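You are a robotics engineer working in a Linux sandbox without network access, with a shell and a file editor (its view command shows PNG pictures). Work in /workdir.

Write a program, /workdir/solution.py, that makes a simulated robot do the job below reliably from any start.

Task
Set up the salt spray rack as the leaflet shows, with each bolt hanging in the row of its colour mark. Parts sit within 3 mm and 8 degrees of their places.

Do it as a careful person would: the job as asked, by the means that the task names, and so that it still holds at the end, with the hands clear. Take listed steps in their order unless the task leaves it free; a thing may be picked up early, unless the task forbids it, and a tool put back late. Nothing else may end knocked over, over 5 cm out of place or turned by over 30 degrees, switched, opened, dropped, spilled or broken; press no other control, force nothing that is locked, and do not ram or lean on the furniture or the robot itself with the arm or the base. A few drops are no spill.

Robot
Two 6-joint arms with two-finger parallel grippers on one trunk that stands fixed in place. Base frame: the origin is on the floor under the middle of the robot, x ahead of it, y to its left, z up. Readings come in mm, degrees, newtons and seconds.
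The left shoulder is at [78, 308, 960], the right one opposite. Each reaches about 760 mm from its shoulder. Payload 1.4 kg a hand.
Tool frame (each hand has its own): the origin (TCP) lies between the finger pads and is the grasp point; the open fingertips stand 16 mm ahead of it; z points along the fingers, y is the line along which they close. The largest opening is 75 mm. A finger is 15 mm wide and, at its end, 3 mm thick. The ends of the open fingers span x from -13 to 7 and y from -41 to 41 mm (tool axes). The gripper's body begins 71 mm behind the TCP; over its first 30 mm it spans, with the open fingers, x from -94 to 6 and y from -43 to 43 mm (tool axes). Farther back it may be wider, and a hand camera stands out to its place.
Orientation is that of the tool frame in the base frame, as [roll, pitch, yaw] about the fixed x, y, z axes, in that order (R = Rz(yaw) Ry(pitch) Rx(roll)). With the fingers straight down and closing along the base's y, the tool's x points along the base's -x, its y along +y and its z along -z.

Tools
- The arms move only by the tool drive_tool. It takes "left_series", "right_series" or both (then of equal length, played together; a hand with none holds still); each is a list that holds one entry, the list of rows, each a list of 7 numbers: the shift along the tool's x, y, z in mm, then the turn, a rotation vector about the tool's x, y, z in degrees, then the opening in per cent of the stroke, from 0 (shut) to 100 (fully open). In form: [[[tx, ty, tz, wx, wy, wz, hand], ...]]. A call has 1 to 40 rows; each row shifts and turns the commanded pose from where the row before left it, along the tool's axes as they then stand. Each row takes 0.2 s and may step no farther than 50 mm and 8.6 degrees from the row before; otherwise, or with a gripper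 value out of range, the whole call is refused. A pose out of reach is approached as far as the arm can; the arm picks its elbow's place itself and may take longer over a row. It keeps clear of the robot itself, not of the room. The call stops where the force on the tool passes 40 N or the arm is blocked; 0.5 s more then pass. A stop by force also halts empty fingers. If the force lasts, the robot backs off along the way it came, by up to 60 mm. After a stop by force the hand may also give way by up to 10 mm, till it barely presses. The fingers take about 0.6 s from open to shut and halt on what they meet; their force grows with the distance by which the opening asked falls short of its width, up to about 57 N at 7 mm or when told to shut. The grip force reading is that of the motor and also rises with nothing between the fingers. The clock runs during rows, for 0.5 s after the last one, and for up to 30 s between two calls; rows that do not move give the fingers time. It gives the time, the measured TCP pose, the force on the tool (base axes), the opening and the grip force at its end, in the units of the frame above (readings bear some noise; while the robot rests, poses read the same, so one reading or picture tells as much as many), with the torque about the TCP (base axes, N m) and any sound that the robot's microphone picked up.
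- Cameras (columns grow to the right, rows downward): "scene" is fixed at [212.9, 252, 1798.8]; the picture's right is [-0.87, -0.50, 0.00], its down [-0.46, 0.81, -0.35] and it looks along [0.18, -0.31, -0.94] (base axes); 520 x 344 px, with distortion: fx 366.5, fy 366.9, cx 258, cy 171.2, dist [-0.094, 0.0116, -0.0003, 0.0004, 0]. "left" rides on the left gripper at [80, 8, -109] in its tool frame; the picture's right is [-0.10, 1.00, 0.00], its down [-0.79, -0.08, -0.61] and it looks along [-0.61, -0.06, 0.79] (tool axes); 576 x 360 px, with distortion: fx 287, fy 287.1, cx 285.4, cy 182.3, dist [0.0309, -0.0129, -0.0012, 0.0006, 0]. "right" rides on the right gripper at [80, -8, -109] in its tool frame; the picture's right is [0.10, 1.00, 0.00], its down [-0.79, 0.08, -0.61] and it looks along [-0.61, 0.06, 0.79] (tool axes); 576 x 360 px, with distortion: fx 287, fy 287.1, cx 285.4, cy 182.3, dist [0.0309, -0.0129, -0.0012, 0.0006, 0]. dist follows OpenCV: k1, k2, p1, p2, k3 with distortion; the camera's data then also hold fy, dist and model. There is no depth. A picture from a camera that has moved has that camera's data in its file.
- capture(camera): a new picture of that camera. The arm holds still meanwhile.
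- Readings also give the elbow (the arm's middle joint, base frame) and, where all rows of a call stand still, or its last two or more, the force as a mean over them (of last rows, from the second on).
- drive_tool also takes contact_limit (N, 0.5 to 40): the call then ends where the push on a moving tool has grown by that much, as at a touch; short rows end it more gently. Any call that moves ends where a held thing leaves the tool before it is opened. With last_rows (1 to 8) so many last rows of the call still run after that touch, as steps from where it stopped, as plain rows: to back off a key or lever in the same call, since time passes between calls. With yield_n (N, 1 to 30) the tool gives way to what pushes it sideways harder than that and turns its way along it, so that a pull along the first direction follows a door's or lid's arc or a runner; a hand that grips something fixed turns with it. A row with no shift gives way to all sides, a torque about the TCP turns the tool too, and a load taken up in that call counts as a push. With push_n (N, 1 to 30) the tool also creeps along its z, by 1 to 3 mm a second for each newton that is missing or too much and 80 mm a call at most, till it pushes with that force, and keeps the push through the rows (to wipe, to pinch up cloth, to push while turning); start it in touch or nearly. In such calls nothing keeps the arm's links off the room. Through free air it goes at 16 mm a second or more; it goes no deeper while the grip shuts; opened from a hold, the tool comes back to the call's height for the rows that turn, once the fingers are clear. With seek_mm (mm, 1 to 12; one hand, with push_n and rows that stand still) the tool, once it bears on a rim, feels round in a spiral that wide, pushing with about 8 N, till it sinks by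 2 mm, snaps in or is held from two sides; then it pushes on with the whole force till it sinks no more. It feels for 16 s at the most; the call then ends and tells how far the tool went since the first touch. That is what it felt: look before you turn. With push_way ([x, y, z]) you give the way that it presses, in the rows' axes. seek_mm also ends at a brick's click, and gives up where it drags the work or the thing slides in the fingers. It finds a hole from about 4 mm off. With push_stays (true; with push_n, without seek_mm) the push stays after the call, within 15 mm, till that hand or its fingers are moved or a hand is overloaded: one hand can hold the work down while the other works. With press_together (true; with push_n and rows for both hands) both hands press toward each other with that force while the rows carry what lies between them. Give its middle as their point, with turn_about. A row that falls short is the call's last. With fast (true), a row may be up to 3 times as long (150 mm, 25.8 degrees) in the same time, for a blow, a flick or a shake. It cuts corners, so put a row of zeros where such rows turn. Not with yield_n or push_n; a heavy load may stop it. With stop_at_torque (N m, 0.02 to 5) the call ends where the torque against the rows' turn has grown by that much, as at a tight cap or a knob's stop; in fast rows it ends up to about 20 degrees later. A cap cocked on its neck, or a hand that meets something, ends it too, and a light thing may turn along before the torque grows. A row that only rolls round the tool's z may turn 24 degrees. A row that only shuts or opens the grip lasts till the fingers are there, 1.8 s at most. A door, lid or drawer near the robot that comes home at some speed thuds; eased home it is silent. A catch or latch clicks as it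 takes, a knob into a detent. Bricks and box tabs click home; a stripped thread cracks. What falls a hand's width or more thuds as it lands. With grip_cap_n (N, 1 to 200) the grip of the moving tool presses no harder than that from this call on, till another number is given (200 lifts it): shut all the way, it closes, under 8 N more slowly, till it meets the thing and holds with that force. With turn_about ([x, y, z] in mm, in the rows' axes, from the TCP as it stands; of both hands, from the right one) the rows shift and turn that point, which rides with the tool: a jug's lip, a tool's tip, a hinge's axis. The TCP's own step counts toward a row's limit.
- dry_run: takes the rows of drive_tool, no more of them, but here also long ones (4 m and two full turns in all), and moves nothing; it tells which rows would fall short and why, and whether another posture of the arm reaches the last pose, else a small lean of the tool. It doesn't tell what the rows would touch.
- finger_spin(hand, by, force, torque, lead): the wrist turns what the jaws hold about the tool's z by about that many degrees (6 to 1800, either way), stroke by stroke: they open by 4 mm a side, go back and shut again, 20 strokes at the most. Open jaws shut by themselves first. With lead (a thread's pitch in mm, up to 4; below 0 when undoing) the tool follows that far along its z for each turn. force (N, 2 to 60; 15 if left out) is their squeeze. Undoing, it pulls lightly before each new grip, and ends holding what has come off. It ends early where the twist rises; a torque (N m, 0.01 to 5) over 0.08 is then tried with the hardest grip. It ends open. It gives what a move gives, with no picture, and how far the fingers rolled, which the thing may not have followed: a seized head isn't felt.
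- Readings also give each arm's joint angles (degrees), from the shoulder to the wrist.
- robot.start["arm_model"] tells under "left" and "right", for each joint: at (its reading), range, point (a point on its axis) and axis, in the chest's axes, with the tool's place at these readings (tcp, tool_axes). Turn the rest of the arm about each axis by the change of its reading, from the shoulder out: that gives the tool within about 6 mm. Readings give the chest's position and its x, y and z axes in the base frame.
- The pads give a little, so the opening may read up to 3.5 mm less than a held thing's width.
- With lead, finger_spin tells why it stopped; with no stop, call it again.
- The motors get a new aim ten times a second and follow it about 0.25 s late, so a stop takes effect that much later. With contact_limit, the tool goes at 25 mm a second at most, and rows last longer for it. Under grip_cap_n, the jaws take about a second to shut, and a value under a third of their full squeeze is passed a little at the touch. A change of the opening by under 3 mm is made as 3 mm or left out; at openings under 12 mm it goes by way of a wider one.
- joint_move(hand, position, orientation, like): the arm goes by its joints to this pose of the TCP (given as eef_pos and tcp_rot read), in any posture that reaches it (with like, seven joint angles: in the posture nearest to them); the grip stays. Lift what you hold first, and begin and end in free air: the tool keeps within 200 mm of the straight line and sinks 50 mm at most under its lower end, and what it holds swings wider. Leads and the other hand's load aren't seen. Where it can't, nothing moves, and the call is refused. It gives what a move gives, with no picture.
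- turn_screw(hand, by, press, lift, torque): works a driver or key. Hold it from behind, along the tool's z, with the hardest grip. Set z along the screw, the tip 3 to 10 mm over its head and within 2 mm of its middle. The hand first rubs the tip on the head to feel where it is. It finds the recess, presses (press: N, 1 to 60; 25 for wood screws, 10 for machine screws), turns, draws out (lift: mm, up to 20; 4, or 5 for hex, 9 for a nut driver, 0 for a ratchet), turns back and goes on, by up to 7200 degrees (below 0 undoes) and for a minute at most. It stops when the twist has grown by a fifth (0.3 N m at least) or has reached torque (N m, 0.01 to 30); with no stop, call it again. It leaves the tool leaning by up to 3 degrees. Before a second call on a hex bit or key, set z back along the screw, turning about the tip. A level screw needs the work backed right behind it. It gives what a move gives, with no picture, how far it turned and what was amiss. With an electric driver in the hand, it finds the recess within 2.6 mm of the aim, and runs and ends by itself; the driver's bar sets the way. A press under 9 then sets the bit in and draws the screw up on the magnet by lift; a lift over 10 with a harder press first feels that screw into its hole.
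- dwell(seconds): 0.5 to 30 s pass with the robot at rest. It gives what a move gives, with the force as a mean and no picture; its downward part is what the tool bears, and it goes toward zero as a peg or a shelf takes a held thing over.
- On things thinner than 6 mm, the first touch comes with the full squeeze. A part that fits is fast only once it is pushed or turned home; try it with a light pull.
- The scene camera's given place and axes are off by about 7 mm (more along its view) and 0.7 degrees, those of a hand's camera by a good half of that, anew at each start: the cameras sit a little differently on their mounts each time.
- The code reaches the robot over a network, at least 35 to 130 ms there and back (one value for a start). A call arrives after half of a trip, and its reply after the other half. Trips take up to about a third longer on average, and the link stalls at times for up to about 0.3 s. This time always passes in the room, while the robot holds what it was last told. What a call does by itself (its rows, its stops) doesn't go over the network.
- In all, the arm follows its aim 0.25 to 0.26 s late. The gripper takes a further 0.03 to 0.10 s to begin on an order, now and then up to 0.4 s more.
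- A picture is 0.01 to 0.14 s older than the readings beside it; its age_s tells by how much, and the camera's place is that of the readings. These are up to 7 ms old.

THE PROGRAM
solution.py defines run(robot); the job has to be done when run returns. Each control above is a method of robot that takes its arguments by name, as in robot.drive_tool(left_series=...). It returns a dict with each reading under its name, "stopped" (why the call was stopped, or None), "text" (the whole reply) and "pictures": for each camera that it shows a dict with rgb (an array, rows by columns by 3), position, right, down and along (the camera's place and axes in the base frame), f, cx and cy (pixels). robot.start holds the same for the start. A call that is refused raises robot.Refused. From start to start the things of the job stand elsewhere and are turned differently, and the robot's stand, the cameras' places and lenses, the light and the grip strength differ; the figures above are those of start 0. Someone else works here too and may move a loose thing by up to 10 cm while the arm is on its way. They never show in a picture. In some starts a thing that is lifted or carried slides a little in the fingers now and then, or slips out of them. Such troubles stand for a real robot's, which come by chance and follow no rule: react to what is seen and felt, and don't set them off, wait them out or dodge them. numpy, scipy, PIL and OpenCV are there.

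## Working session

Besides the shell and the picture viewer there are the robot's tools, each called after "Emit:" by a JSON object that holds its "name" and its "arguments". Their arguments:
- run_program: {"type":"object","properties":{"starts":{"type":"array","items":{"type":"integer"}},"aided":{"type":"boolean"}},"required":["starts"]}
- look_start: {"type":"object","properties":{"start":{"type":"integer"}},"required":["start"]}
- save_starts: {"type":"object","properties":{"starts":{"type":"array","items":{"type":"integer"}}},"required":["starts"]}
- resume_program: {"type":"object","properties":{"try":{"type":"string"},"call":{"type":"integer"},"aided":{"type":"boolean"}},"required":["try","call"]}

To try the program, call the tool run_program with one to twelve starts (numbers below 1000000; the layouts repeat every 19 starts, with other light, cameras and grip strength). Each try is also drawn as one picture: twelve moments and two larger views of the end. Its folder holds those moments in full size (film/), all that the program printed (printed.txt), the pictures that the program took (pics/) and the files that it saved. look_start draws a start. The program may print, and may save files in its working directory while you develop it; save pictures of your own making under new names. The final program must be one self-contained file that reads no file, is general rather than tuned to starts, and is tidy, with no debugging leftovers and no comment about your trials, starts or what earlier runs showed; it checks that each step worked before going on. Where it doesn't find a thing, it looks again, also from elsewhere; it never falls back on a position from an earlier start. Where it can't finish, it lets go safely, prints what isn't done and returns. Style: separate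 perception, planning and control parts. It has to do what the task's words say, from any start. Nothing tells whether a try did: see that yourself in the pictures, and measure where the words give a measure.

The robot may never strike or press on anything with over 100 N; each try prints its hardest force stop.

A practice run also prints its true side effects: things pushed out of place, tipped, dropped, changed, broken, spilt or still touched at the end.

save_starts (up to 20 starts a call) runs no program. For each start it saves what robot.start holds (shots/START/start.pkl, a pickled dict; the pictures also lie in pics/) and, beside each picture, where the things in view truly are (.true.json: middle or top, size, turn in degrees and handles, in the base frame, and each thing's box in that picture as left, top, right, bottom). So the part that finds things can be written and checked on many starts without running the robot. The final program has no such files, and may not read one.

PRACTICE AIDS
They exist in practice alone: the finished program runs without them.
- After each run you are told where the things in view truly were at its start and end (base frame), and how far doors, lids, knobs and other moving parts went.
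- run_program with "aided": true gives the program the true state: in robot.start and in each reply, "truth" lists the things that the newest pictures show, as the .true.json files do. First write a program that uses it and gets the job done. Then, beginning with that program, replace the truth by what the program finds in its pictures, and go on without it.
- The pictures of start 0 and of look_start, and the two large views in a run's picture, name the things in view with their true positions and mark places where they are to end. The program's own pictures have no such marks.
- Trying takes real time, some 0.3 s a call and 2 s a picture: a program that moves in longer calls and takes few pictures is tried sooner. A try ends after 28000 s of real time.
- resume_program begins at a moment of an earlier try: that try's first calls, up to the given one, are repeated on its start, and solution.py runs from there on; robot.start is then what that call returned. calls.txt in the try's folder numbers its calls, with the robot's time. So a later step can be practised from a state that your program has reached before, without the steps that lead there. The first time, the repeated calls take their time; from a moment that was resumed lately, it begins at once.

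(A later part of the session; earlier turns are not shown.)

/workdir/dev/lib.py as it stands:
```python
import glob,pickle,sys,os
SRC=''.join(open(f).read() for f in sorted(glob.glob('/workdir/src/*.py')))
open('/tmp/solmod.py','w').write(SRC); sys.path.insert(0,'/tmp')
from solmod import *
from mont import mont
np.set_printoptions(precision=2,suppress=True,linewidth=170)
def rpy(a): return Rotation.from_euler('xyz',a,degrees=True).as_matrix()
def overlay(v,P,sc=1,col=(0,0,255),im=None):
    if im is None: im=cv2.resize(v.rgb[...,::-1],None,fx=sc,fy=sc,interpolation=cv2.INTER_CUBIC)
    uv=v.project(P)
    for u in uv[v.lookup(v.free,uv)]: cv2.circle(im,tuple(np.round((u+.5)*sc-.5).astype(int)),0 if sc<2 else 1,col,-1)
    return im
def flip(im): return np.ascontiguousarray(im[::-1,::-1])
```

```bash
cd /workdir; cat src/h_worker.py
```

```text
# ======================================================================================
# Control: one hand at work
# ======================================================================================

RESTING = information((1, 1, .25), (1, 1, 2))
SETTLED = information(.45, .7)
STEADY = information(.12, .2)


class Worker:
    """An arm with its camera: looks, takes and sets down.

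    held: the part in the hand, posed in the tool frame; origin: the site from which it was taken;
    width: the opening at which it was gripped; traced: how well it last showed in that pose;
    astride: whether the fingers have gone down to a part and not drawn back from it yet."""

    def __init__(self, robot, name, world):
        self.robot, self.world = robot, world
        self.arm = Arm(robot, name)
        self.tracker = self.arm.tracker
        self.camera = HandCamera(self.tracker)
        self.held = self.origin = None
        self.width = self.traced = 0.
        self.astride = False
        self.rng = np.random.default_rng(1)

    def picture(self):
        reply = self.robot.capture(camera=self.arm.name)
        self.truth = reply.get('truth')  # DEBUG
        return reply['pictures'][self.arm.name]

    def carried(self):
        """The held part as a body in the room, in a list."""
        return [Part(self.held.kind, self.arm.pose @ self.held.pose, self.held.finish)] if self.held else []

    def calibrate(self):
        shots = []
        for opening in (FULL_OPENING, 40, 0):
            self.arm.grip(opening)
            shots.append((self.picture(), self.arm.opening))
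        self.camera.calibrate(shots, self.arm.reading)

    def look(self):
        """A view with its true pose; view.placed tells whether landmarks were seen in it."""
        before = self.arm.pose  # DEBUG
        landmarks = self.world.landmarks()
        view, view.placed = self.camera.locate(self.picture(), self.arm.opening, landmarks,
                                               self.world.others(*landmarks) + self.carried())
        self.world.platform.pose = self.tracker.ends()[0]
        note('look', self, view, round(view.fit.share, 2), round(view.fit.visible), before.twist_to(self.arm.pose))  # DEBUG
        return view

    def go(self, joints, opening=None):
        """Travels to joint readings by a clear route."""
        if self.arm.kinematics.slack(joints) < 0:
            raise Trouble('a place is out of reach')
        opening = self.arm.order if opening is None else opening
        widest = max(self.arm.opening, opening)
        load = self.held.pose(self.held.kind.skin[::4]) if self.held else None
        relief = self.world.relief()
        route = plan_route(relief, self.tracker, self.arm.joints, joints, widest, load)
        if route is None and self.arm.pose.p[2] < CEILING + 30:
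            self.arm.slide([self.arm.pose.shifted(40 * UP)])
            route = plan_route(relief, self.tracker, self.arm.joints, joints, widest, load)
        if route is None:
            raise Trouble('there is no clear route')
        self.arm.travel(route, opening)

    def arrive(self, pose, opening):
        """Travels to a pose and gives a view from there; goes on and looks again while that shows the hand off it."""
        self.go(self.tracker.readings(pose), opening)
        view = self.look()
        for _ in range(2):
            print('    arrive', self.arm.pose.twist_to(pose))  # DEBUG
            if norm(self.arm.pose.p - pose.p) > 6:
                self.arm.slide([pose], 6)
                view = self.look()
            else: break  # DEBUG
        return view

    def park(self):
        """Takes the hand up and out to its side, clear of the work and of the other arm, facing the rack."""
        joints = self.arm.kinematics.inverse(Pose(tool_turn(-35 * self.arm.side), (250, 470 * self.arm.side, 1010)))
        if abs(self.arm.joints - joints).max() > 5:
            self.go(joints)

    def survey(self, targets, limit, near=330.):
        """Views of the targets from several sides."""
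        views = []
        for joints in plan_views(self.world, self.tracker, self.camera.sample, targets, limit, self.rng, near):
            try:
                self.go(joints, 0)
            except Trouble:
                continue
            views.append(self.look())
        return [view for view in views if view.placed]

    def has_dropped(self):
        return self.arm.opening < self.width - 5.5

    def inspect(self, views, belief, rests_at=None):
        """Finds how the held part sits in the fingers, and tells whether it has slid.

        rests_at is the height of the part's middle where something is felt to bear it."""
        if self.has_dropped():
            raise Trouble(f'the {self.held.kind.name} has slipped out')
        self.held.pose = rolled(self.held, self.arm.opening)
        if rests_at is not None:
            part = self.carried()[0]
            self.held.pose = self.arm.pose.inv() @ part.pose.shifted(np.clip(.7 * (rests_at - part.middle[2]), -2, 2) * UP)
        self.held.pose, self.traced, slid = fit_held(self.held, views, self.camera.mount, belief,
                                                     self.world.fixtures + self.world.others(), self.traced)
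        check_held(self)  # DEBUG
        return slid

    def inspect_aloft(self, lift):
        """Lifts the held part and finds its pose anew, from two places at which different things lie behind it."""
        arm = self.arm
        arm.slide([arm.pose.shifted(lift * UP)], 8)
        views = [self.look()]
        aside = arm.pose.shifted(30 * (UP + unit((arm.kinematics.foot - arm.pose.p) * [1, 1, 0])))
        if arm.reaches(aside):
            self.go(self.tracker.readings(aside))
            views.append(self.look())
        self.traced = 1.
        print('    aloft')  # DEBUG
        self.inspect(views, SETTLED)

    def pick(self, hop):
        """Takes a part and lifts it clear."""
        world, arm, part = self.world, self.arm, hop.part
        relief, planned = world.relief(part), part.pose @ hop.take
        opening = roomy_opening(relief, planned, hop.opening, arm.side)
        view = self.arrive(planned.shifted(-STAND_OFF * planned.axis), opening)
        if not world.refit(part, [view]) and not part.studied:
            world.lose(part)
            raise Trouble(f'the {part.kind.name} is not where it was')
        if (norm(planned.twist_to(part.pose @ hop.take).reshape(2, 3)) > (5, 10)).any():
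            raise Trouble(f'the {part.kind.name} has moved')
        self.astride = True
        try:
            self.grasp(part.pose @ hop.take, hop.width, part.kind.force)
        except Trouble:
            world.lose(part)
            arm.grip(opening)
            raise
        world.parts.remove(part)
        self.held = Part(part.kind, squeezed(part.kind, arm.pose.inv() @ part.pose, hop.hold, arm.opening), part.finish)
        self.width, self.traced = arm.opening, 0.
        self.origin = Site(FLOOR, part.pose, max(way_out(relief, part) - 16, 0))
        self.inspect([self.look()], RESTING, part.middle[2])
        arm.reach(arm.pose.shifted((self.origin.depth + 18) * UP), 8, 6)

    def grasp(self, tool, width, force):
        """Comes along the open fingers to the tool's pose and shuts them on something that wide."""
        arm, lead = self.arm, np.zeros(3)
        arm.slide([tool.shifted(-22 * tool.axis)], 6)
        for attempt in range(6):
            arm.slide([tool.shifted(lead - 14 * tool.axis), tool.shifted(lead)], 4, free=False)
            miss = tool.p - arm.pose.p
            print('    at grip', miss @ tool.R, turn_of(tool.R.T @ arm.pose.R))  # DEBUG
            if (abs(miss @ tool.R) < vec(2.4, 2.4, 2) + .4 * attempt).all():
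                arm.grip(0, force)
                print('    gripped', arm.opening, arm.reply[arm.name + '_finger_force'])  # DEBUG
                if width - 6 < arm.opening < width + 4:
                    return
                break
            lead += np.clip(.7 * miss, -4, 4)
        raise Trouble('the fingers missed the part')

    def let_go(self, part):
        """Opens the fingers and leaves the held part to the world, as this body."""
        arm = self.arm
        opening = (self.width if self.has_dropped() else arm.opening) + RELEASE_PLAY + 2
        arm.grip(roomy_opening(self.world.relief(), arm.pose, opening, arm.side))
        self.held = None
        self.world.parts.append(part)

    def withdraw(self):
        """Draws the open fingers back along themselves, or else upward, as far as the arm can do that."""
        if self.astride:
            self.astride, pose = False, self.arm.pose
            goals = (pose.shifted(share * STAND_OFF * way) for share in (1, .6, .3) for way in (-pose.axis, UP))
            self.arm.slide([next(filter(self.arm.reaches, goals), pose)], 8)

    def put(self, site):
        """Sets the held part down at a site, lets go and draws back.
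        Where it has slid on the way or does not go in, it is lifted, looked at and brought again."""
        self.inspect([self.look()], SETTLED)
        for again in range(4):
            seat, view = self.hover(site)
            slid = not again and self.inspect([view], STEADY)
            if not slid and self.insert(seat, site, again):
                return self.release(site)
            self.inspect_aloft(site.depth + 24 - self.height_over(seat))
        self.world.hints.append(seat(self.held.kind.middle))
        raise Trouble(f'the {self.held.kind.name} does not go into its place')

    def hover(self, site):
        """Brings the held part to just above a site; gives the seat's pose as it shows from there, and that view."""
        world, arm = self.world, self.arm
        cost, spin = plan_put(world.relief(), self.tracker, self.held, arm.opening, site)
        if cost >= CROWDED:
            raise Trouble(f'the hand does not fit where the {self.held.kind.name} is to go')
        above = (site.pose @ spin).shifted((site.depth + 24) * UP) @ self.held.pose.inv()
        self.go(self.tracker.readings(above))
        arm.slide([above.shifted(-14 * UP)], 4)
        view, carrier = self.look(), Body(site.carrier.shape, site.carrier.pose)
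        if site.depth and site.carrier is not FLOOR:
            shows = world.refit(carrier, [view], (1, 1, .3), (.05, .05, .3), self.carried(), sight=25)
            if shows is False and site.carrier in world.parts:
                world.lose(site.carrier)
                raise Trouble(f'the {site.carrier.kind.name} is not where it was')
        return carrier.pose @ site.local @ spin, view

    def height_over(self, seat):
        """How far the held part still has to sink to a seat."""
        skin = self.held.kind.skin
        return ((self.arm.pose @ self.held.pose)(skin) - seat(skin))[:, 2].mean()

    def lower(self, aim, seat, start, floor):
        """Lowers the held part over its aim, from a height over the seat toward the floor, a little at a time.
        Gives the height at which it came to rest."""
        heights, height = [start + 9, max(start - 8, floor - 1)], np.inf
        for _ in range(12):
            self.arm.slide([aim.shifted(rise * UP) @ self.held.pose.inv() for rise in heights], 3.5, free=False)
            before, height = height, self.height_over(seat)
            print('    lower', round(heights[-1], 1), seat.twist_to(self.arm.pose @ self.held.pose), self.arm.reply[self.arm.name + '_wrist_force'])  # DEBUG
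            if height < floor + 1.5 or before - height < 1.2 and (height - heights[-1] > 10 or height < floor + 4):
                break
            heights = [min(max(height - 13, floor - 1), heights[-1] - 4)]
        return height

    def insert(self, seat, site, again):
        """Brings the held part down to a seat, or as far as the fingers have room, and tells whether it got there.

        Where it meets the rim of its hole or its pin, it is checked for a slide, lifted, aimed anew and lowered again,
        in circles that are the wider the more often it has been brought again."""
        floor = release_height(self.world.relief(), seat @ self.held.pose.inv(), self.arm.opening, self.arm.side)
        lead, grip = np.zeros(6), self.held.pose
        print('    hover', round(floor, 1), seat.twist_to(self.arm.pose @ self.held.pose))  # DEBUG
        for attempt in range(4 + again if site.depth else 1):
            radius = np.clip(.4 * (attempt - 2 + again), 0, 2.5) * (attempt > 0)
            trial = np.append(circle(radius, 0, 1, phase=137 * (attempt + 5 * again)), np.zeros(3))
            height = self.lower(seat.moved(lead + trial), seat, site.depth, floor)
            if height < floor + max(4, site.depth / 5) + (attempt + again > 2) * site.slide / 2 + 3 * (not site.depth):
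                return True
            if 1.5 < abs(height - site.depth) < 13:
                self.inspect([self.look()], RESTING, seat(self.held.kind.middle)[2] + site.depth)
            else:
                self.inspect([self.look()], STEADY)
            if norm(grip.twist_to(self.held.pose)[3:]) > 8:
                break
            error = seat.twist_to(self.arm.pose @ self.held.pose) - trial
            print('      seen', attempt, error + trial)  # DEBUG
            lead -= np.clip(error * vec(.6, .6, 0, .3, .3, .5), -3, 3)
        return False

    def release(self, site):
        """Lets go, draws back along the fingers and checks that the part stands at the site,
        from several sides unless the first view shows it plainly."""
        world, part = self.world, Part(self.held.kind, site.lands or site.pose, self.held.finish)
        self.let_go(part)
        self.withdraw()
        doubt = (1.5, 1.5, 1) if site.depth else (4, 4, 1), (1.5, 1.5, 6)
        view = self.look()
        plain = view.sees(part.pose.p) and world.refit(part, [view], *doubt, least=.45)
        if not plain and not world.refit(part, [view] + self.survey(part.crown, 3, 200), *doubt):
            world.lose(part)
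            raise Trouble(f'the {part.kind.name} does not show where it was set down')
        print('    placed', site.error(part))  # DEBUG
        if part.kind is POST and site.carrier is world.base and (site.error(part) < (2, 3)).all():
            part.pose, part.snug = site.pose, True

    def recover(self):
        """After trouble: sets down what the hand still holds, or notes where it has left the hand, and draws back."""
        world, arm, tried = self.world, self.arm, []
        while self.held:
            arm.wait()
            part, relief, foot = self.carried()[0], world.relief(), arm.kinematics.foot
            options = drop_places(world, relief, part, foot)
            if len(tried) < 2:
                options += [(5, self.origin)] + stations(world, relief, part, foot)
            options = [(price + plan_put(relief, self.tracker, self.held, arm.opening, site)[0], site)
                       for price, site in options if all(norm(site.pose.p - other.pose.p) > 1 for other in tried)]
            cost, site = min(options, key=lambda option: option[0], default=(CROWDED, None))
            if self.has_dropped() or cost >= CROWDED or len(tried) > 4:
                print('    abandon', self.has_dropped(), cost, len(tried), part.middle)  # DEBUG
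                part.pose = part.pose.shifted(-max(relief.gap(part.pose(part.kind.skin)).min(), 0) * UP)
                self.let_go(part)
                world.lose(part)
                break
            tried.append(site)
            try:
                arm.reach(arm.pose.shifted(way_out(relief, part) * UP), 8, 6)
                self.put(site)
            except Trouble as trouble:
                print(f'While setting the {part.kind.name} aside: {trouble}')
        self.withdraw()
```

```bash
cd /workdir; cat dev/debug.py; cat dev/drops.py; cat dev/show.py; sed -n 1180,1260p runs/029_start160/log.txt | cut -c1-200
```

```text
import pickle, time
np.set_printoptions(precision=2, suppress=True, linewidth=170)
import builtins
def print(*values):
    text = ' '.join(str(v) for v in values)
    with open('log.txt', 'a') as f: f.write(text + '\n')
    if not text.startswith((' ', 'STEP')): builtins.print(text)
COUNT, TRUE, TRACES = [0], {}, []
CENTRES = {'nut': 7, 'bolt': 30, 'tube': 42.5, 'funnel': 24, 'post': 38, 'deck': 15}
def remember_truth(robot):
    for t in robot.start.get('truth') or []:
        if t['name'].endswith('base') or t['name'].endswith('board'): TRUE['base'] = t['centre']
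def truth_of(worker, part):
    if not getattr(worker, 'truth', None) or 'base' not in TRUE: return None
    W = worker.world.board @ Pose(None, (-TRUE['base'][0], -TRUE['base'][1], 0))
    c = part.pose(vec(0, 0, CENTRES[part.kind.name]))
    ts = [t for t in worker.truth if t['name'].split()[-1] == part.kind.name]
    if not ts: return None
    t = min(ts, key=lambda t: norm(W(vec(*t['centre'])) - c))
    return c - W(vec(*t['centre'])), t
def check_held(worker):
    r = truth_of(worker, worker.carried()[0])
    if r: print('      held err', r[0], 'tilt', round(angle(worker.carried()[0].pose.axis, UP), 1), r[1].get('tilt'))
def log_trace(arm, path, driven, free):
    TRACES.append((arm.name, np.array(path), arm.joints, driven, free, arm.opening, arm.order))
    pickle.dump(TRACES, open('traces.pkl', 'wb'))
def note(tag, worker, view, *values):
    COUNT[0] += 1
    print('   ', tag, COUNT[0], worker.arm.name[0], 't', worker.arm.reply['time_s'], *values)
    for part in worker.world.parts:
        r = view.sees(part.middle) and truth_of(worker, part)
        if r and 3 < norm(r[0]) and not getattr(part, 'told', 0) and COUNT[0] > 12 and norm(part.middle - view.pose.p) < 300:
            part.told = 1; print('      OFF', part.kind.name, part.middle, r[0], r[1].get('tilt'))
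    with open(f'v{COUNT[0]:03d}.pkl', 'wb') as f:
        pickle.dump(dict(rgb=cv2.imencode('.png', view.rgb)[1], focal=view.focal, centre=view.centre, R=view.pose.R, p=view.pose.p, board=(worker.world.board.R, worker.world.board.p),
                         mount=(worker.camera.mount.R, worker.camera.mount.p), opening=worker.arm.opening, truth=getattr(worker, 'truth', None), base=TRUE.get('base'),
                         parts=[(p.kind.name, p.pose.R, p.pose.p) for p in worker.world.parts + worker.carried()]), f)

def log_call(arm, rows, commands, reply):
    if reply['stopped'] or 'out of reach' in reply['text'] or 'short' in reply['text']:
        print('  CALL', len(rows), 'rows', reply['text'][:700].replace('\n', ' | '))
        print('  CALL from', arm.command, 'joints', arm.joints, 'opening', arm.opening)
        print('  CALL commands', np.array(commands))


DROP = dict(chance=dict(nut=.3, post=.15, deck=.8, bolt=.2, tube=.3, funnel=.3), most=4, late=.5, stop=None)
_rng, _go, _dropped = np.random.default_rng(), Worker.go, []
def go(self, joints, opening=None):
    import inspect as ins
    arm = self.arm
    if (self.held and ins.stack()[1].function == 'hover' and len(_dropped) < DROP['most'] and not getattr(self.held, 'diced', 0)
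            and _dropped.count(self.held.kind.name) < (2 if self.held.kind is BOLT else 1)):
        self.held.diced = 1
        if _rng.random() < DROP['chance'].get(self.held.kind.name, 0):
            route = plan_route(self.world.relief(), self.tracker, arm.joints, joints, arm.opening, self.held.pose(self.held.kind.skin[::4]))
            if route is not None:
                paths = []
                arm.trace = lambda path, opening: paths.append(path)
                arm.travel(route, arm.order); del arm.trace
                path = paths[0]; n = len(path)
                k = int(np.clip(_rng.uniform(.6, 1) * n if _rng.random() < DROP['late'] else _rng.uniform(1, .6 * n), 1, n - 1))
                arm.trace(path[:k])
                try: arm.trace(path[k:k + 2], arm.opening + 14)
                except Trouble: pass
                arm.grip(0); _dropped.append(self.held.kind.name)
                raise Trouble(f'FORCED DROP at row {k} of {n}, {self.carried()[0].middle.round()}')
    return _go(self, joints, opening)
Worker.go = go
_work = Job.work_on
def work_on(self, step):
    if DROP['stop'] and DROP['stop'] in step.name: raise SystemExit
    _work(self, step)
Job.work_on = work_on
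_run = run
def run(robot):
    try: _run(robot)
    except SystemExit: print('stopped for practice')
from lib import *
KN={k.name:k for k in KINDS}
def load(run,n):
    d=pickle.load(open(f'/workdir/runs/{run}/v{n:03d}.pkl','rb'))
    v=View(dict(rgb=cv2.imdecode(d['rgb'],1),f=d['focal'][0],fy=d['focal'][1],cx=d['centre'][0],cy=d['centre'][1],right=d['R'][:,0],down=d['R'][:,1],along=d['R'][:,2],position=d['p']))
    v.mount=Pose(*d['mount']); v.tool=v.pose@v.mount.inv(); v.opening=d['opening']; v.board=Pose(*d['board'])
    v.free&=~v.cover([Body(hand_shape(d['opening']),v.tool)],3)
    v.parts=[Part(KN[n],Pose(R,p)) for n,R,p in d['parts']]
    return v
def crop(v,bodies,centre=None,half=(70,70),sc=4,both=True):
    raw=cv2.resize(v.rgb[...,::-1],None,fx=sc,fy=sc,interpolation=cv2.INTER_CUBIC); im=raw.copy()
    for b in bodies: overlay(v,b.edges(v.pose.p)[0],sc,im=im)
    c=v.project(v.tool(vec(0,0,30)) if centre is None else centre).astype(int)
    c=np.clip(c,half,np.array([576,360])-half)
    cut=lambda a:flip(a[(c[1]-half[1])*sc:(c[1]+half[1])*sc,(c[0]-half[0])*sc:(c[0]+half[0])*sc])
    return np.vstack([cut(raw),cut(im)]) if both else cut(im)
if __name__=='__main__':
    run=sys.argv[1]; ims=[]; full='-f' in sys.argv
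    for n in [int(a) for a in sys.argv[2:] if a[0]!='-']:
        v=load(run,n); bodies=v.parts+[Body(base_shape(),v.board)]
        if full:
            im=cv2.resize(v.rgb[...,::-1],None,fx=1.,fy=1.)
            if '-r' not in sys.argv:
                for b in bodies: overlay(v,b.edges(v.pose.p)[0],1,im=im)
            im=flip(im)
        else: im=crop(v,bodies,half=(45,55))
        cv2.putText(im,str(n),(4,18),0,.6,(0,255,255),2); ims.append(im)
    k=3 if full else 5
    while len(ims)%k and len(ims)>k: ims.append(0*ims[0])
    cv2.imwrite('/workdir/v/a.png',np.vstack([np.hstack(ims[i:i+k]) for i in range(0,len(ims),k)]))
    refit bolt 0.16 265 [ -0.64  -1.53   0.51   2.46  -0.63 -19.24]
    refit bolt 0.15 245 [ 0.12  0.72  0.76 -0.14 -0.03 23.45]
    refit bolt 0.14 171 [ 0.93 -2.59  0.14  2.38  0.75  3.32]
  examine [ 460. -496.] False bolt 0.45 0 (array([ 446.29, -489.38,  750.81]), array([0.97, 0.24, 0.05]))
  examine [ 424. -512.] False None 0.0 0 None
  examine [ 224. -440.] False None 0.0 0 None
  examine [ 564. -532.] False bolt 0.46 1 (array([ 543.99, -533.26,  755.73]), array([0.91, 0.29, 0.29]))
  examine [ 544. -528.] False None 0.0 0 None
  examine [ 448. -600.] False None 0.0 0 None
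  examine [272. -88.] False None 0.0 0 None
  examine [272. -20.] False None 0.0 0 None
  examine [ 224. -252.] False None 0.0 0 None
  examine [ 340. -132.] False None 0.0 0 None
  examine [332. -92.] False None 0.0 0 None
  examine [732. 248.] False None 0.0 0 None
  examine [296. 272.] False None 0.0 0 None
  examine [ 460. -496.] True bolt 0.45 0 (array([ 443.61, -490.26,  752.02]), array([ 0.97,  0.25, -0.03]))
  examine [ 564. -532.] True bolt 0.46 2 (array([ 532.52, -516.59,  770.21]), array([ 0.58, -0.54,  0.61]))
  examine [ 424. -512.] True bolt 0.43 1 (array([ 452.72, -502.17,  768.06]), array([0.36, 0.46, 0.81]))
STEP a nut (-35.0, -74.0, 768.0) try 7
    look 272 r t 1496.8 0.61 211 [-0.57  0.61 -0.21  0.1   0.15  0.05]
    look 273 r t 1499.3 0.65 243 [ 0.07  0.19  0.2   0.02  0.01 -0.02]
    look 274 r t 1503.5 0.7 344 [-0.22 -0.18 -0.2   0.02  0.06 -0.06]
    look 275 r t 1506.0 0.7 666 [-0.56  0.3  -0.33  0.07  0.11  0.02]
    look 276 r t 1508.7 0.63 767 [ 0.53 -0.    0.34 -0.01 -0.11  0.04]
    refit bolt 0.73 161 [ 0.49  0.24 -0.19  0.05 -0.31  0.72]
    refit bolt 0.65 364 [ 0.11  0.1  -0.13  0.22  0.14 -0.41]
    refit bolt 0.72 144 [-0.62  0.31  0.2   0.52 -0.08  1.13]
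    refit bolt 0.17 163 [-0.29 -1.26 -0.78  1.69 -0.19 15.16]
    refit bolt 0.08 184 [-0.28  0.28  0.27 -0.47 -0.25 -1.71]
    refit bolt 0.13 284 [-0.62 -2.17 -0.19  2.21 -0.99  0.51]
    refit bolt 0.16 101 [-1.03 -0.56 -0.37 -0.19 -1.5  15.83]
    refit bolt 0.18 159 [-0.69  0.63  1.2  -1.15  0.35 -1.26]
    refit bolt 0.12 218 [ -1.09  -0.24  -1.    -0.27  -1.67 -12.7 ]
  examine [ 484. -496.] False None 0.0 0 None
  examine [ 536. -528.] False bolt 0.34 3 (array([ 531.97, -521.22,  742.05]), array([ 0.91,  0.38, -0.15]))
  examine [ 380. -500.] False None 0.0 0 None
  examine [464. -48.] False None 0.0 0 None
  examine [ 432. -124.] False None 0.0 0 None
  examine [480.  -8.] False None 0.0 0 None
  examine [492.  32.] False None 0.0 0 None
  examine [ 292. -116.] False None 0.0 0 None
  examine [ 452. -604.] False None 0.0 0 None
  examine [288. -72.] False None 0.0 0 None
  examine [ 356. -140.] False None 0.0 0 None
  examine [524. 112.] False None 0.0 0 None
  examine [536. 144.] False None 0.0 0 None
  examine [ 484. -496.] True bolt 0.61 5 (array([ 480.65, -493.34,  761.65]), array([ 0.86,  0.21, -0.46]))
  examine [ 536. -528.] True bolt 0.58 7 (array([ 510.96, -525.67,  772.41]), array([0.37, 0.3 , 0.88]))
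  examine [ 380. -500.] True None 0.0 0 None
STEP a nut (-35.0, -74.0, 768.0) try 8
    look 277 r t 1525.9 0.69 427 [-0.4  -0.43  0.1   0.02  0.05 -0.03]
    look 278 r t 1527.8 0.68 656 [-0.3   0.28 -0.27  0.01  0.12 -0.04]
    look 279 r t 1529.9 0.62 978 [-0.43  0.18 -0.66  0.03  0.09  0.  ]
    look 280 r t 1532.1 0.7 530 [-0.43 -0.82 -0.37 -0.15  0.13 -0.02]
    look 281 r t 1536.9 0.63 214 [-0.33  0.05  0.42 -0.02  0.07  0.03]
    refit bolt 0.68 156 [ 0.03  0.01 -0.16  0.16 -0.12  0.02]
    refit bolt 0.66 218 [ 0.45  0.38 -0.19  0.3  -0.62  0.15]
    refit bolt 0.21 87 [ 1.09  0.72  0.03 -0.62  0.67  0.27]
  audit lost bolt [ 576.81 -393.05  776.18]
    refit bolt 0.41 174 [ 0.33 -0.22  0.06 -0.81 -0.42 -0.94]
  found bolt zinc [ 576.87 -392.78  776.26] [ 0.03 -0.    1.  ]
    refit bolt 0.28 73 [-0.71  0.57  0.51 -0.04 -0.31 -0.  ]
    refit bolt 0.32 83 [  0.25   0.3   -0.02  -1.16   0.6  -12.36]
    refit bolt 0.16 222 [ 1.7   1.85  1.59 -1.55  1.07 22.12]
    refit bolt 0.12 225 [ -0.75  -1.     0.21   1.03  -1.89 -29.46]
    refit bolt 0.1 257 [-0.42 -0.66 -1.46  1.66 -1.55  7.6 ]
    refit bolt 0.15 186 [ -0.5   -1.24  -0.84   2.02   0.92 -18.01]
    refit bolt 0.16 196 [ -0.4    0.89  -0.11  -0.59  -0.63 -12.92]
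    refit bolt 0.12 206 [ -0.33   0.23  -0.6   -0.95  -0.03 -25.95]
  examine [ 476. -492.] False None 0.0 0 None
  examine [ 436. -120.] False None 0.0 0 None
  examine [ 568. -536.] False None 0.0 0 None
  examine [ 520. -536.] False None 0.0 0 None
  examine [ 568. -420.] False None 0.0 0 None
  examine [ 380. -500.] False None 0.0 0 None
  examine [ 468. -536.] False None 0.0 0 None
  examine [468.  76.] False None 0.0 0 None
  examine [ 356. -128.] False None 0.0 0 None
  examine [488. 140.] False None 0.0 0 None
  examine [ 240. -436.] False None 0.0 0 None
```

```bash
cd /workdir; cat src/b_models.py; cat src/f_task.py
```

```text
# ======================================================================================
# What the things of the job look like (board frame: origin under the board's middle)
# ======================================================================================

TABLE_Z, BOARD_Z, BASE_Z, BLOCK_Z, DECK_Z = 740., 752., 768., 782., 824.
TABLE = (-234., 481., -602., 602.)
BLOCK = (4.5, 100.5, -341., -189.)
BLOCK_HOLES = [(x, y) for x in (20., 85.) for y in (-205., -265., -325.)]
TUBE_SEAT, FUNNEL_SEAT = (-75., -295.), (-75., -360.)
POST_SEATS = [(-80., 194. + 52 * i) for i in range(4)]
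DECK_SEAT = (50., 275., 760.)
LEAFLET_X = 200.
PINS = [(-35., -74.), (-35., -119.)]
POST_HOLES = [(44., -28.), (44., 122.), (-44., -28.), (-44., 122.)]
SOCKET = (28., -98.)
DECK_Y = 47.
ROWS = (45., 0., -45.)
MARK_X = -50.
FINISHES = ('zinc', 'yellow', 'black')
BOLT_TONES = {'zinc': (-.32, -.15), 'yellow': (.45, -.25), 'black': (-.32, -1.5)}
MARK_TONES = {'zinc': (-.3, .36), 'yellow': (.45, .2), 'black': (-.3, -.65)}


def board_shape():
    shape = Shape(10).box(-130, 130, -400, 400, TABLE_Z, BOARD_Z, foot=True)
    shape.step = 5
    shape.box(*BLOCK, BOARD_Z, BLOCK_Z, foot=True).box(-92, -68, 181, 363, BOARD_Z, 764, foot=True)
    for x, y in BLOCK_HOLES:
        shape.ring(8.7, BLOCK_Z, x, y)
    for (x, y), half, radius, top in ((TUBE_SEAT, 22, 17.1, 760), (FUNNEL_SEAT, 18.5, 12.7, 766)):
        shape.box(x - half, x + half, y - half, y + half, BOARD_Z, top, foot=True).ring(radius, top, x, y)
    for x in (-1, 1):
        for y in (-1, 1):
            shape.box(60.5 * x, 68 * x, 120 * y, 148 * y, BOARD_Z, 758).box(40 * x, 68 * x, 140.5 * y, 148 * y, BOARD_Z, 758)
    return shape.box(-127, -107, -85, 85, BOARD_Z - 1, BOARD_Z + .1)


def table_shape():
    return Shape(16).box(*TABLE, TABLE_Z - 30, TABLE_Z)


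def leaflet_shape(half=210.):
    """The leaflet on its stand; the origin lies under the middle of its lower edge."""
    side = ((0, TABLE_Z), (0, 746), (148, 1002), (152, 1000), (170, TABLE_Z))
    shape = Shape(12).solid([(x, y, z) for y in (-half, half) for x, z in side])
    return shape.loop([(0, -half, 746), (0, half, 746), (148, half, 1002), (148, -half, 1002)])


def base_shape():
    shape = Shape(4).box(-60, 60, -140, 140, BOARD_Z, BASE_Z, foot=True).ring(16.7, BASE_Z, *SOCKET)
    for x, y in POST_HOLES:
        shape.ring(5.1, BASE_Z, x, y)
    for x, y in PINS:
        shape.cone(6.1, BASE_Z, 6.1, 788, x, y).ring(6.1, 788, x, y)
    for row in ROWS:
        shape.patch(MARK_X - 7, MARK_X + 7, DECK_Y + row - 15, DECK_Y + row + 15, BASE_Z)
    return shape


def deck_shape():
    shape = Shape(4).box(-56, 56, -87, 87, 0, 8, foot=True).box(-4.8, 4.8, -24.7, 24.7, 8, 30, foot=True)
    for side in (-1, 1):
        for y in (-75, 75):
            shape.ring(5.4, 8, 44 * side, y)
        for y in ROWS:
            shape.ring(8.4, 8, 34 * side, y)
    return shape


def nut_shape():
    return Shape(3).prism(circle(13.6, 14.1, 6), 0, foot=True).ring(9, 14.1).ring(9, 0)


def bolt_shape():
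    return Shape(3).prism(circle(13.8, 59.8, 6), 50.8, foot=True).cone(7.8, 0, 7.8, 50.8).ring(7.4, 2)


def post_shape():
    shape = Shape(3).cone(5, 0, 5, 9.7).cone(7.9, 9.7, 7.9, 66).cone(5, 66, 5, 75.4)
    return shape.ring(4.9, .2).ring(7.9, 9.7).ring(7.9, 66).ring(4.9, 75.4)


def tube_shape():
    return Shape(4).cone(16.1, 0, 16.1, 84.8).ring(16.1, 0).ring(16.1, 84.8).ring(13.2, 84.8)


def funnel_shape():
    shape = Shape(4).cone(11.2, 0, 11.2, 8.8).cone(14.2, 8.8, 28, 36.8).cone(28, 36.8, 28, 48)
    return shape.ring(11.2, 0).ring(14.2, 8.8).ring(28, 48).ring(25.9, 48)


def pinches(turns, costs, height, width, place=11.):
    """Ways to pinch a part at a height on its axis, with that point so far ahead of the TCP (place):
    the tool's turns and positions in the part's frame, the widths held and the costs."""
    return turns, height * UP - turns @ vec(-1.5, 0, place), np.full(len(turns), width), costs + np.zeros(len(turns))


def side_grip(height, width, cost=0., spin=0., place=11.):
    """The fingers close across the part's axis. A long part is best not held with its axis toward the camera."""
    pitches = np.arange(-180, 180, 5)
    costs = cost + np.minimum(abs(pitches) / 40, 2) ** 2 + 7 * (height > 50) * np.exp(-((pitches + 30) / 24) ** 2)
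    return pinches(tool_turn(spin, pitches), costs, height, width, place)


def hexagon_grips(height):
    return [side_grip(height, 27.7 * np.cos(np.radians(30 - abs(spin))), cost, spin)
            for spin, cost in ((0, 0), (15, 3), (-15, 3), (30, 2.5))]


def end_grip(length, cost):
    """The fingers close along the axis of a part with a hexagon."""
    spins, banks = np.meshgrid(np.arange(0, 60, 5), (-90, 90))
    return pinches(tool_turn(spins.ravel(), 0, banks.ravel()), cost, length / 2, length)


def attitude(heading, tilt=0., spin=0.):
    return Rotation.from_euler('ZYZ', (heading, tilt, spin), degrees=True).as_matrix()


class Kind:
    """A sort of part, with its axis along z.

    period: the turn about its axis after which it looks the same (0 if it is round); force: how hard it is gripped;
    poises: the tilts at which it rests on level ground; leans: further (tilt, spin) in which it may come to rest;
    falls: (tilt, poise) such that it drops into the poise when let go at the tilt; reversible: its ends are alike;
    echoes: shifts along its axis at which a printed ring passes for an end."""

    def __init__(self, name, shape, count, middle, period, force, grips, poises, leans=(), falls=(),
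                 reversible=False, echoes=()):
        self.name, self.shape, self.count, self.middle = name, shape, count, vec(0, 0, middle)
        self.period, self.force, self.poises, self.falls, self.echoes = period, force, vec(*poises), falls, echoes
        self.skin = np.vstack([shape.points] + [
            circle(r, z, 14, x, y) for r0, z0, r1, z1, x, y in shape.cones
            for r, z in np.linspace((r0, z0), (r1, z1), 2 + int((z1 - z0) / 8))])
        self.length = self.skin[:, 2].max()
        turns, places, widths, costs = joined(grips)
        x, y, z = np.moveaxis(Pose(turns, places).inv()(self.skin), -1, 0)
        swept = (z < FINGER_TIP + 1) & (x < 7) & (x > finger_back(z, FULL_FLARE) - 1)
        free = ~(swept & ((abs(y) > widths[:, None] / 2 + 1.5) | (z < -55))).any(1)
        self.holds, self.widths, self.costs = Pose(turns, places)[free], widths[free], costs[free]
        step = np.clip(400 / norm(self.skin - self.middle).max(), 6, 20)
        self.rests = [attitude(heading, tilt, spin) for tilt, spin in [*((tilt, 30) for tilt in poises), *leans]
                      for heading in np.arange(0, 360 if tilt % 180 else period or 1, step)]
        self.slants = [attitude(heading, tilt, spin) for tilt in range(13, 90 if reversible else 170, 13)
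                       for heading in np.arange(0, 360, step / np.sin(np.radians(tilt))) for spin in range(0, period or 1, 30)]
        turns = np.array([attitude(spin, tilt) for tilt in (0, 180)[:1 + reversible] for spin in range(0, 360, period or 15)])
        self.alike = Pose(turns, self.middle - turns @ self.middle)


NUT = Kind('nut', nut_shape(), 2, 7, 60, 45, [*hexagon_grips(7), end_grip(14, 5)],
           (0, 90), [(20, 30), (38, 0), (38, 30), (60, 30)], [(25, 0), (45, 0)], reversible=True)
BOLT = Kind('bolt', bolt_shape(), 6, 36, 60, 200,
            [*hexagon_grips(55), end_grip(60, 9), *(side_grip(z, 15.6, 4, spin) for z in (18, 38) for spin in (0, 20, 40))],
            (0, 85, 180), [(72, 30), (90, 30), (99, 30)], [(105, 85)])
POST = Kind('post', post_shape(), 4, 37.7, 0, 200, [side_grip(58, 16, place=6), side_grip(58, 16, 1), side_grip(38, 16, 4)],
            (0, 90), [(78, 0)], reversible=True)
DECK = Kind('deck', deck_shape(), 1, 4, 180, 200, [side_grip(20, 50, place=8), side_grip(20, 10, 0, 90, 8)], (0,))
TUBE = Kind('tube', tube_shape(), 1, 42.5, 0, 20,
            [side_grip(72, 32, place=6), side_grip(72, 32, .5), side_grip(45, 32, 2, place=6), side_grip(14, 32, 4, place=6)],
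            (0, 90, 180), [(tilt, 0) for tilt in (25, 38, 50, 64, 80, 100, 115, 130)], [(105, 90)], echoes=(-9, 9))
FUNNEL = Kind('funnel', funnel_shape(), 1, 28, 0, 12, [side_grip(43, 56)], (0, 66, 180), [(52, 0), (80, 0)], [(100, 66)])
KINDS = (NUT, BOLT, POST, DECK, TUBE, FUNNEL)


class Part(Body):
    """A part of the rack; a bolt also has a finish.

    studied: it was searched for and found in its old place; snug: it stands in a hole that leaves it no play."""

    def __init__(self, kind, pose, finish=None):
        super().__init__(kind.shape, pose)
        self.kind, self.finish, self.studied, self.snug = kind, finish, False, False

    @property
    def middle(self):
        return self.pose(self.kind.middle)

    @property
    def crown(self):
        """The part's highest points."""
        skin = self.pose(self.kind.skin)
        return skin[skin[:, 2] > skin[:, 2].max() - 3]


# ======================================================================================
# Planning: where to look from
# ======================================================================================

def plan_views(world, tracker, sample, targets, limit, rng, near=330.):
    """Joint readings from which a hand's camera sees the targets, each from three sides if it can.

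    sample is any view of that camera, posed in the tool frame."""
    relief, side = world.relief(), tracker.kinematics.side
    count = 5000
    places = targets[rng.integers(len(targets), size=count)] * [1, 1, 0] + rng.uniform((-260, -170, 870), (40, 170, 990), (count, 3))
    outward = places - tracker.kinematics.foot
    tools = Pose(tool_turn(np.degrees(np.arctan2(outward[:, 1], outward[:, 0])) + rng.uniform(-80, 80, count),
                           rng.uniform(-20, 35, count)), places)
    joints = tracker.readings(tools)
    good = (tracker.kinematics.slack(joints) > 6) & (places[:, 1] * side > -150)
    tools, joints = tools[good], joints[good]
    outline = tools(hand_probes(FULL_OPENING, side)[::3])
    good = ((relief.gap(outline, 44) > 30) & (outline[..., 2] > CEILING + 10)).all(1) & arm_is_clear(relief, tracker.kinematics, joints)
    tools, joints = tools[good][:700], joints[good][:700]
    eyes, back = tools(sample.pose.p), tools.inv()
    landmarks = np.vstack([body.pose(body.shape.points[::6]) for body in world.fixtures[1:]])
    anchored = np.clip(sample.sees(back(landmarks)).sum(1) / 35, 0, 1) ** 2
    rays = eyes[:, None] - targets
    worth = sample.sees(back(targets)) * np.minimum(near / norm(rays), 1) ** 2 * anchored[:, None]
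    for aside in circle(22, 0, 4):
        worth *= .5 + .5 * sample.sees(back(targets + aside))
    for distance in (16, 32, 55, 90):
        worth *= relief.gap(targets + unit(rays) * distance) > 0
    need, chosen = np.ones(len(targets)), []
    while len(joints) and len(chosen) < limit:
        gain = worth @ need
        best = gain.argmax()
        if gain[best] < .035 * len(targets) * (len(chosen) > 2):
            break
        chosen.append(joints[best])
        need = need * (1 - .55 * worth[best])
        worth = worth * np.where(worth[best] > .3, np.clip(angle(rays, rays[best]) / 25, 0, 1), 1)
    tour = [tracker.joints]
    while chosen:
        tour.append(chosen.pop(int(np.argmin([norm(q - tour[-1]) for q in chosen]))))
    return tour[1:]


# ======================================================================================
# Planning: how to grip a part and where to set it down on its way
# ======================================================================================

STAND_OFF = 38.
PICK_PLAY, RELEASE_PLAY = 13., 7.
GIVE, ELBOW_BEND = 3., 42.
HOP_COST = 14.
BANKS, YAWS = (0, -9, 9), (0, -12, 12, -24, 24)


def ease(relief, tracker, tools, openings, rise):
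    """The cost of working at these tool poses, coming along the fingers and going up by rise, and the poses,
    each lifted by up to GIVE where that takes the fingertips off the ground."""
    kinematics, side = tracker.kinematics, tracker.kinematics.side
    near = (tools.axis[:, 2] < -.2) & (norm(tools.p - kinematics.foot) < 760)
    lift, openings = np.zeros(len(near)), np.minimum(openings + np.zeros(len(near)), FULL_OPENING)
    lift[near] = np.maximum(1 - relief.gap(tools[near](hand_probes(openings[near], side, [0])), 2).min(1), 0)
    cost = np.where(near & (lift < GIVE), lift, CROWDED)
    tools = tools.shifted(lift[:, None] * UP)
    for back, up, share in ((0, 0, 1), (0, rise, .3), (STAND_OFF, 0, .3), (14, 0, .3), (0, rise / 2, .3)):
        index = np.flatnonzero(cost < CROWDED)
        if len(index):
            poses = tools[index].shifted(up * UP - back * tools.axis[index])
            joints = tracker.readings(poses)
            slack = np.where(joints[:, 2] > ELBOW_BEND, kinematics.slack(joints), -1)
            cost[index[slack < 2]] = CROWDED
            index, poses, joints, slack = (values[slack >= 2] for values in (index, poses, joints, slack))
            tight = crowding(relief, poses, openings[index], side) + CROWDED * ~arm_is_clear(relief, kinematics, joints)
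            awkward = (np.maximum(14 - slack, 0) / 6 + np.maximum(72 - joints[:, 2], 0) / 9
                       + abs(joints[:, 4] - 90) / 60 + abs(joints[:, 5]) / 150)
            cost[index] += np.where(tight >= CROWDED, CROWDED, share * (tight + awkward))
    return cost, tools


def hold_options(relief, trackers, kind, pose, rise, plays, banks=(0,), yaws=(0,)):
    """For each arm and each hold of a part at this pose: the least cost, and the tool's pose, opening and skew that have it.

    plays: how much wider than the part the fingers may open; banks, yaws: by how much they may be turned (about
    the tool's x and the vertical) as they come, to square the part as they shut."""
    square, point, count = pose @ kind.alike[:, None] @ kind.holds, vec(0, 0, 11), len(kind.costs)
    play, bank, yaw = (values.reshape(-1, 1, 1) for values in np.meshgrid(plays, banks, yaws))
    turns = rot(yaw[:, 0] * UP)[:, None, None] @ square.R @ rot(bank[:, 0] * vec(1, 0, 0))[:, None, None]
    tools = Pose(turns.reshape(-1, 3, 3), (square(point) - turns @ point).reshape(-1, 3))
    skew, widths = np.hypot(bank, yaw), np.tile(kind.widths, (len(square.p), 1))
    openings, skews = (widths + play + .4 * skew).ravel(), (skew + 0 * widths).ravel()
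    extra = (2.5 * (plays[0] - play) + 4 * (skew > 0) + skew * np.where((skew <= 12) | (widths < 40), .25, CROWDED)).ravel()
    found = []
    for tracker in trackers:
        cost, lifted = ease(relief, tracker, tools, openings, rise)
        least = (cost + extra).reshape(-1, count).argmin(0) * count + np.arange(count)
        found.append(((cost + extra)[least] + kind.costs, lifted.R[least], lifted.p[least], openings[least], skews[least]))
    costs, turns, places, openings, skews = joined(found)
    return costs, Pose(turns, places), openings, skews


def way_out(relief, part):
    """How far a part has to be lifted to come clear of what surrounds it."""
    return max(0., 15 - relief.gap(part.pose(part.kind.skin), 4).min())


def is_berthed(relief, part):
    """Whether a part sits in a hole, on a pin or on pegs, where it can't turn."""
    return part.kind is DECK or relief.gap(part.pose(part.kind.skin)).min() < -5


def clear_spots(world, relief, foot, count):
    """Level places with much room around them, within easy reach."""
    places = world.board(grid(-190, 150, -560, 560, 0, 10).reshape(-1, 3))
    places[:, 2] = -relief.gap(places)
    level = np.all([abs(relief.gap(places + aside)) < 1 for aside in (*circle(42, 0, 8), *circle(20, 0, 4))], 0)
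    room = sum(np.clip(relief.gap(places, margin) / 20 + 1, 0, 1) for margin in (44, 60, 80, 110))
    merit = np.where(level & (relief.gap(places, 44) > -1) & (abs(places[:, 2] - TABLE_Z - 6) < 8),
                     room - abs(norm((places - foot)[:, :2]) - 380) / 70, -np.inf)
    spots = []
    while len(spots) < count and merit.max() > -2:
        spots.append(places[merit.argmax()])
        merit[norm(places - spots[-1]) < 90] = -np.inf
    return spots


def set_down(kind, turn, spot):
    """The pose of a part that touches the ground with its middle over a spot."""
    return Pose(turn, spot - turn @ kind.middle * [1, 1, 0] - (kind.skin @ turn.T)[:, 2].min() * UP)


def stations(world, relief, part, foot):
    """Where a part can be set down for a new grip, as (cost, site)."""
    kind, found = part.kind, []
    if kind is DECK:
        seat = Site(world.block, Pose(None, DECK_SEAT))
        return [(0, seat)] if relief.gap(seat.pose(kind.skin), 6).min() > 0 else []
    spins = (0, 30) if kind.period == 60 else (0,)
    if kind in (BOLT, POST):
        holes = [hole for hole in BLOCK_HOLES if relief.gap(world.board(vec(*hole, BLOCK_Z + 1)), 22) > 0]
        found += [(0, Site(world.block, Pose(attitude(spin), (*hole, BOARD_Z)), BLOCK_Z - BOARD_Z, 8))
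                  for hole in holes for spin in spins]
    tilt = angle(part.pose.axis, UP)
    ways = [(6, poise, poise) for poise in kind.poises if poise % 180]
    ways += [(3 + (lean - poise) / 6, lean, poise) for lean, poise in kind.falls if lean < tilt]
    for spot in clear_spots(world, relief, foot, 2):
        if kind is not POST:
            found += [(25 if kind is BOLT else 0, Site(FLOOR, set_down(kind, attitude(spin), spot))) for spin in spins]
        found += [(price, Site(FLOOR, set_down(kind, attitude(heading, lean, 30), spot),
                               lands=set_down(kind, attitude(heading, poise, 30), spot)))
                  for price, lean, poise in ways for heading in range(0, 360, 45)]
    return found


def drop_places(world, relief, part, foot):
    """Where a part can be let go on the ground just as it is held, as (cost, site)."""
    return [(60, Site(FLOOR, set_down(part.kind, part.pose.R, spot))) for spot in clear_spots(world, relief, foot, 3)]


class Hop:
    """One carry of a part: which tracker's arm does it, with what opening, the tool's pose in the part's frame
    as the fingers come (take) and when they have squared it (hold), the width held, and where to."""

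    def __init__(self, cost, part, tracker, opening, take, hold, width, site):
        self.cost, self.part, self.tracker, self.site = cost, part, tracker, site
        self.opening, self.take, self.hold, self.width = opening, take, hold, width


def plan_hop(world, trackers, part, goal, whim):
    """The first carry on the cheapest way that brings the part to its goal (to any free place if that is None).

    whim(count) gives extra costs that vary the choice of grip."""
    kind, relief = part.kind, world.relief(part)

    def put_costs(site):
        return hold_options(relief, trackers, kind, site.pose.shifted(site.slide * UP),
                            site.depth + 10 - site.slide, [RELEASE_PLAY])[0]

    def take_costs(site):
        return hold_options(relief, trackers, kind, site.lands or site.pose, site.depth + 15, [PICK_PLAY])[0]

    take, tools, openings, skews = hold_options(
        relief, trackers, kind, part.pose, way_out(relief, part), [PICK_PLAY, PICK_PLAY - 5],
        *(() if is_berthed(relief, part) else (BANKS, YAWS)))
    take, rough = take + whim(len(take)), 3 * np.maximum(skews - 12, 0)
    sites, onward = [goal], [put_costs(goal) if goal else np.full(len(take), CROWDED)]
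    if take.min() < CROWDED and (take + rough + onward[0]).min() > 2 * HOP_COST:
        takers, putters = (costs.reshape(len(trackers), -1).min(1) for costs in (take, onward[0]))
        handed_over = goal and putters[takers.argmin()] >= CROWDED
        foot = vec(20, 0, 0) if handed_over else trackers[takers.argmin()].kinematics.foot
        stops = [stop for stop in stations(world, relief, part, foot)
                 if goal or norm(stop[1].pose(kind.middle) - part.middle) > 60]
        puts = np.reshape([put_costs(site) + price + HOP_COST for price, site in stops], (len(stops), len(take)))
        takes = np.reshape([take_costs(site) for _, site in stops], puts.shape)
        rest = (takes + (onward[0] if goal else 0)).min(1)
        links = np.array([(row + puts).min(1) for row in takes]).reshape(len(stops), len(stops))
        for _ in range(3):
            rest = np.minimum(rest, (links + rest).min(1, initial=np.inf))
        sites += [site for _, site in stops]
        onward += list(puts + rest[:, None])
    total = take + np.array([costs + rough * bool(site and site.depth) for site, costs in zip(sites, onward)])
    site, choice = np.unravel_index(total.argmin(), total.shape)
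    if total.min() >= CROWDED:
        return None
    arm, index = divmod(choice, len(kind.costs))
    chosen, holds = part.pose.inv() @ tools[choice], kind.alike @ kind.holds[index]
    print('  hop', round(total.min(), 1), 'take', round(take[choice], 1), 'direct', round(total[0].min(), 1), 'arm', trackers[arm].kinematics.side, 'width', round(kind.widths[index], 1), 'at', kind.holds[index](vec(-1.5, 0, 11))[2].round(), 'tilt', round(angle(tools[choice].axis, -UP)), 'skew', round(norm(turn_of(holds.R @ chosen.R.T)).min()), 'goal' if site == 0 else (sites[site].pose.p.round(), sites[site].pose.axis))  # DEBUG
    return Hop(total.min(), part, trackers[arm], openings[choice], chosen,
               holds[norm(turn_of(holds.R @ chosen.R.T)).argmin()], kind.widths[index], sites[site])


def plan_put(relief, tracker, held, opening, site):
    """The cost of setting the held part down at a site, and the turn about its axis that suits the arm best."""
    seats = site.pose @ held.kind.alike
    cost, _ = ease(relief, tracker, seats.shifted(site.slide * UP) @ held.pose.inv(),
                   opening + RELEASE_PLAY, site.depth + 10 - site.slide)
    return cost.min(), held.kind.alike[cost.argmin()]


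def release_height(relief, tool, opening, side):
    """How far above this pose the tool has to stay for its fingers to open freely."""
    fingers = np.vstack(hand_probes(vec(opening, opening + RELEASE_PLAY), side, (0, 1)))
    return np.clip(1 - relief.gap(tool(fingers)).min(), 0, 10)


def roomy_opening(relief, tool, least, side):
    """An opening of least or more that brings the fingers no nearer to anything, here and on their way out."""
    poses = tool.shifted(-np.outer((0, 12, 24), tool.axis))
    openings = np.minimum(least + vec(0, 4, 8), FULL_OPENING)
    costs = [crowding(relief, poses, opening, side).sum() for opening in openings]
    return max(opening for opening, cost in zip(openings, costs) if opening == openings[0] or cost <= min(costs[0], 20))
```

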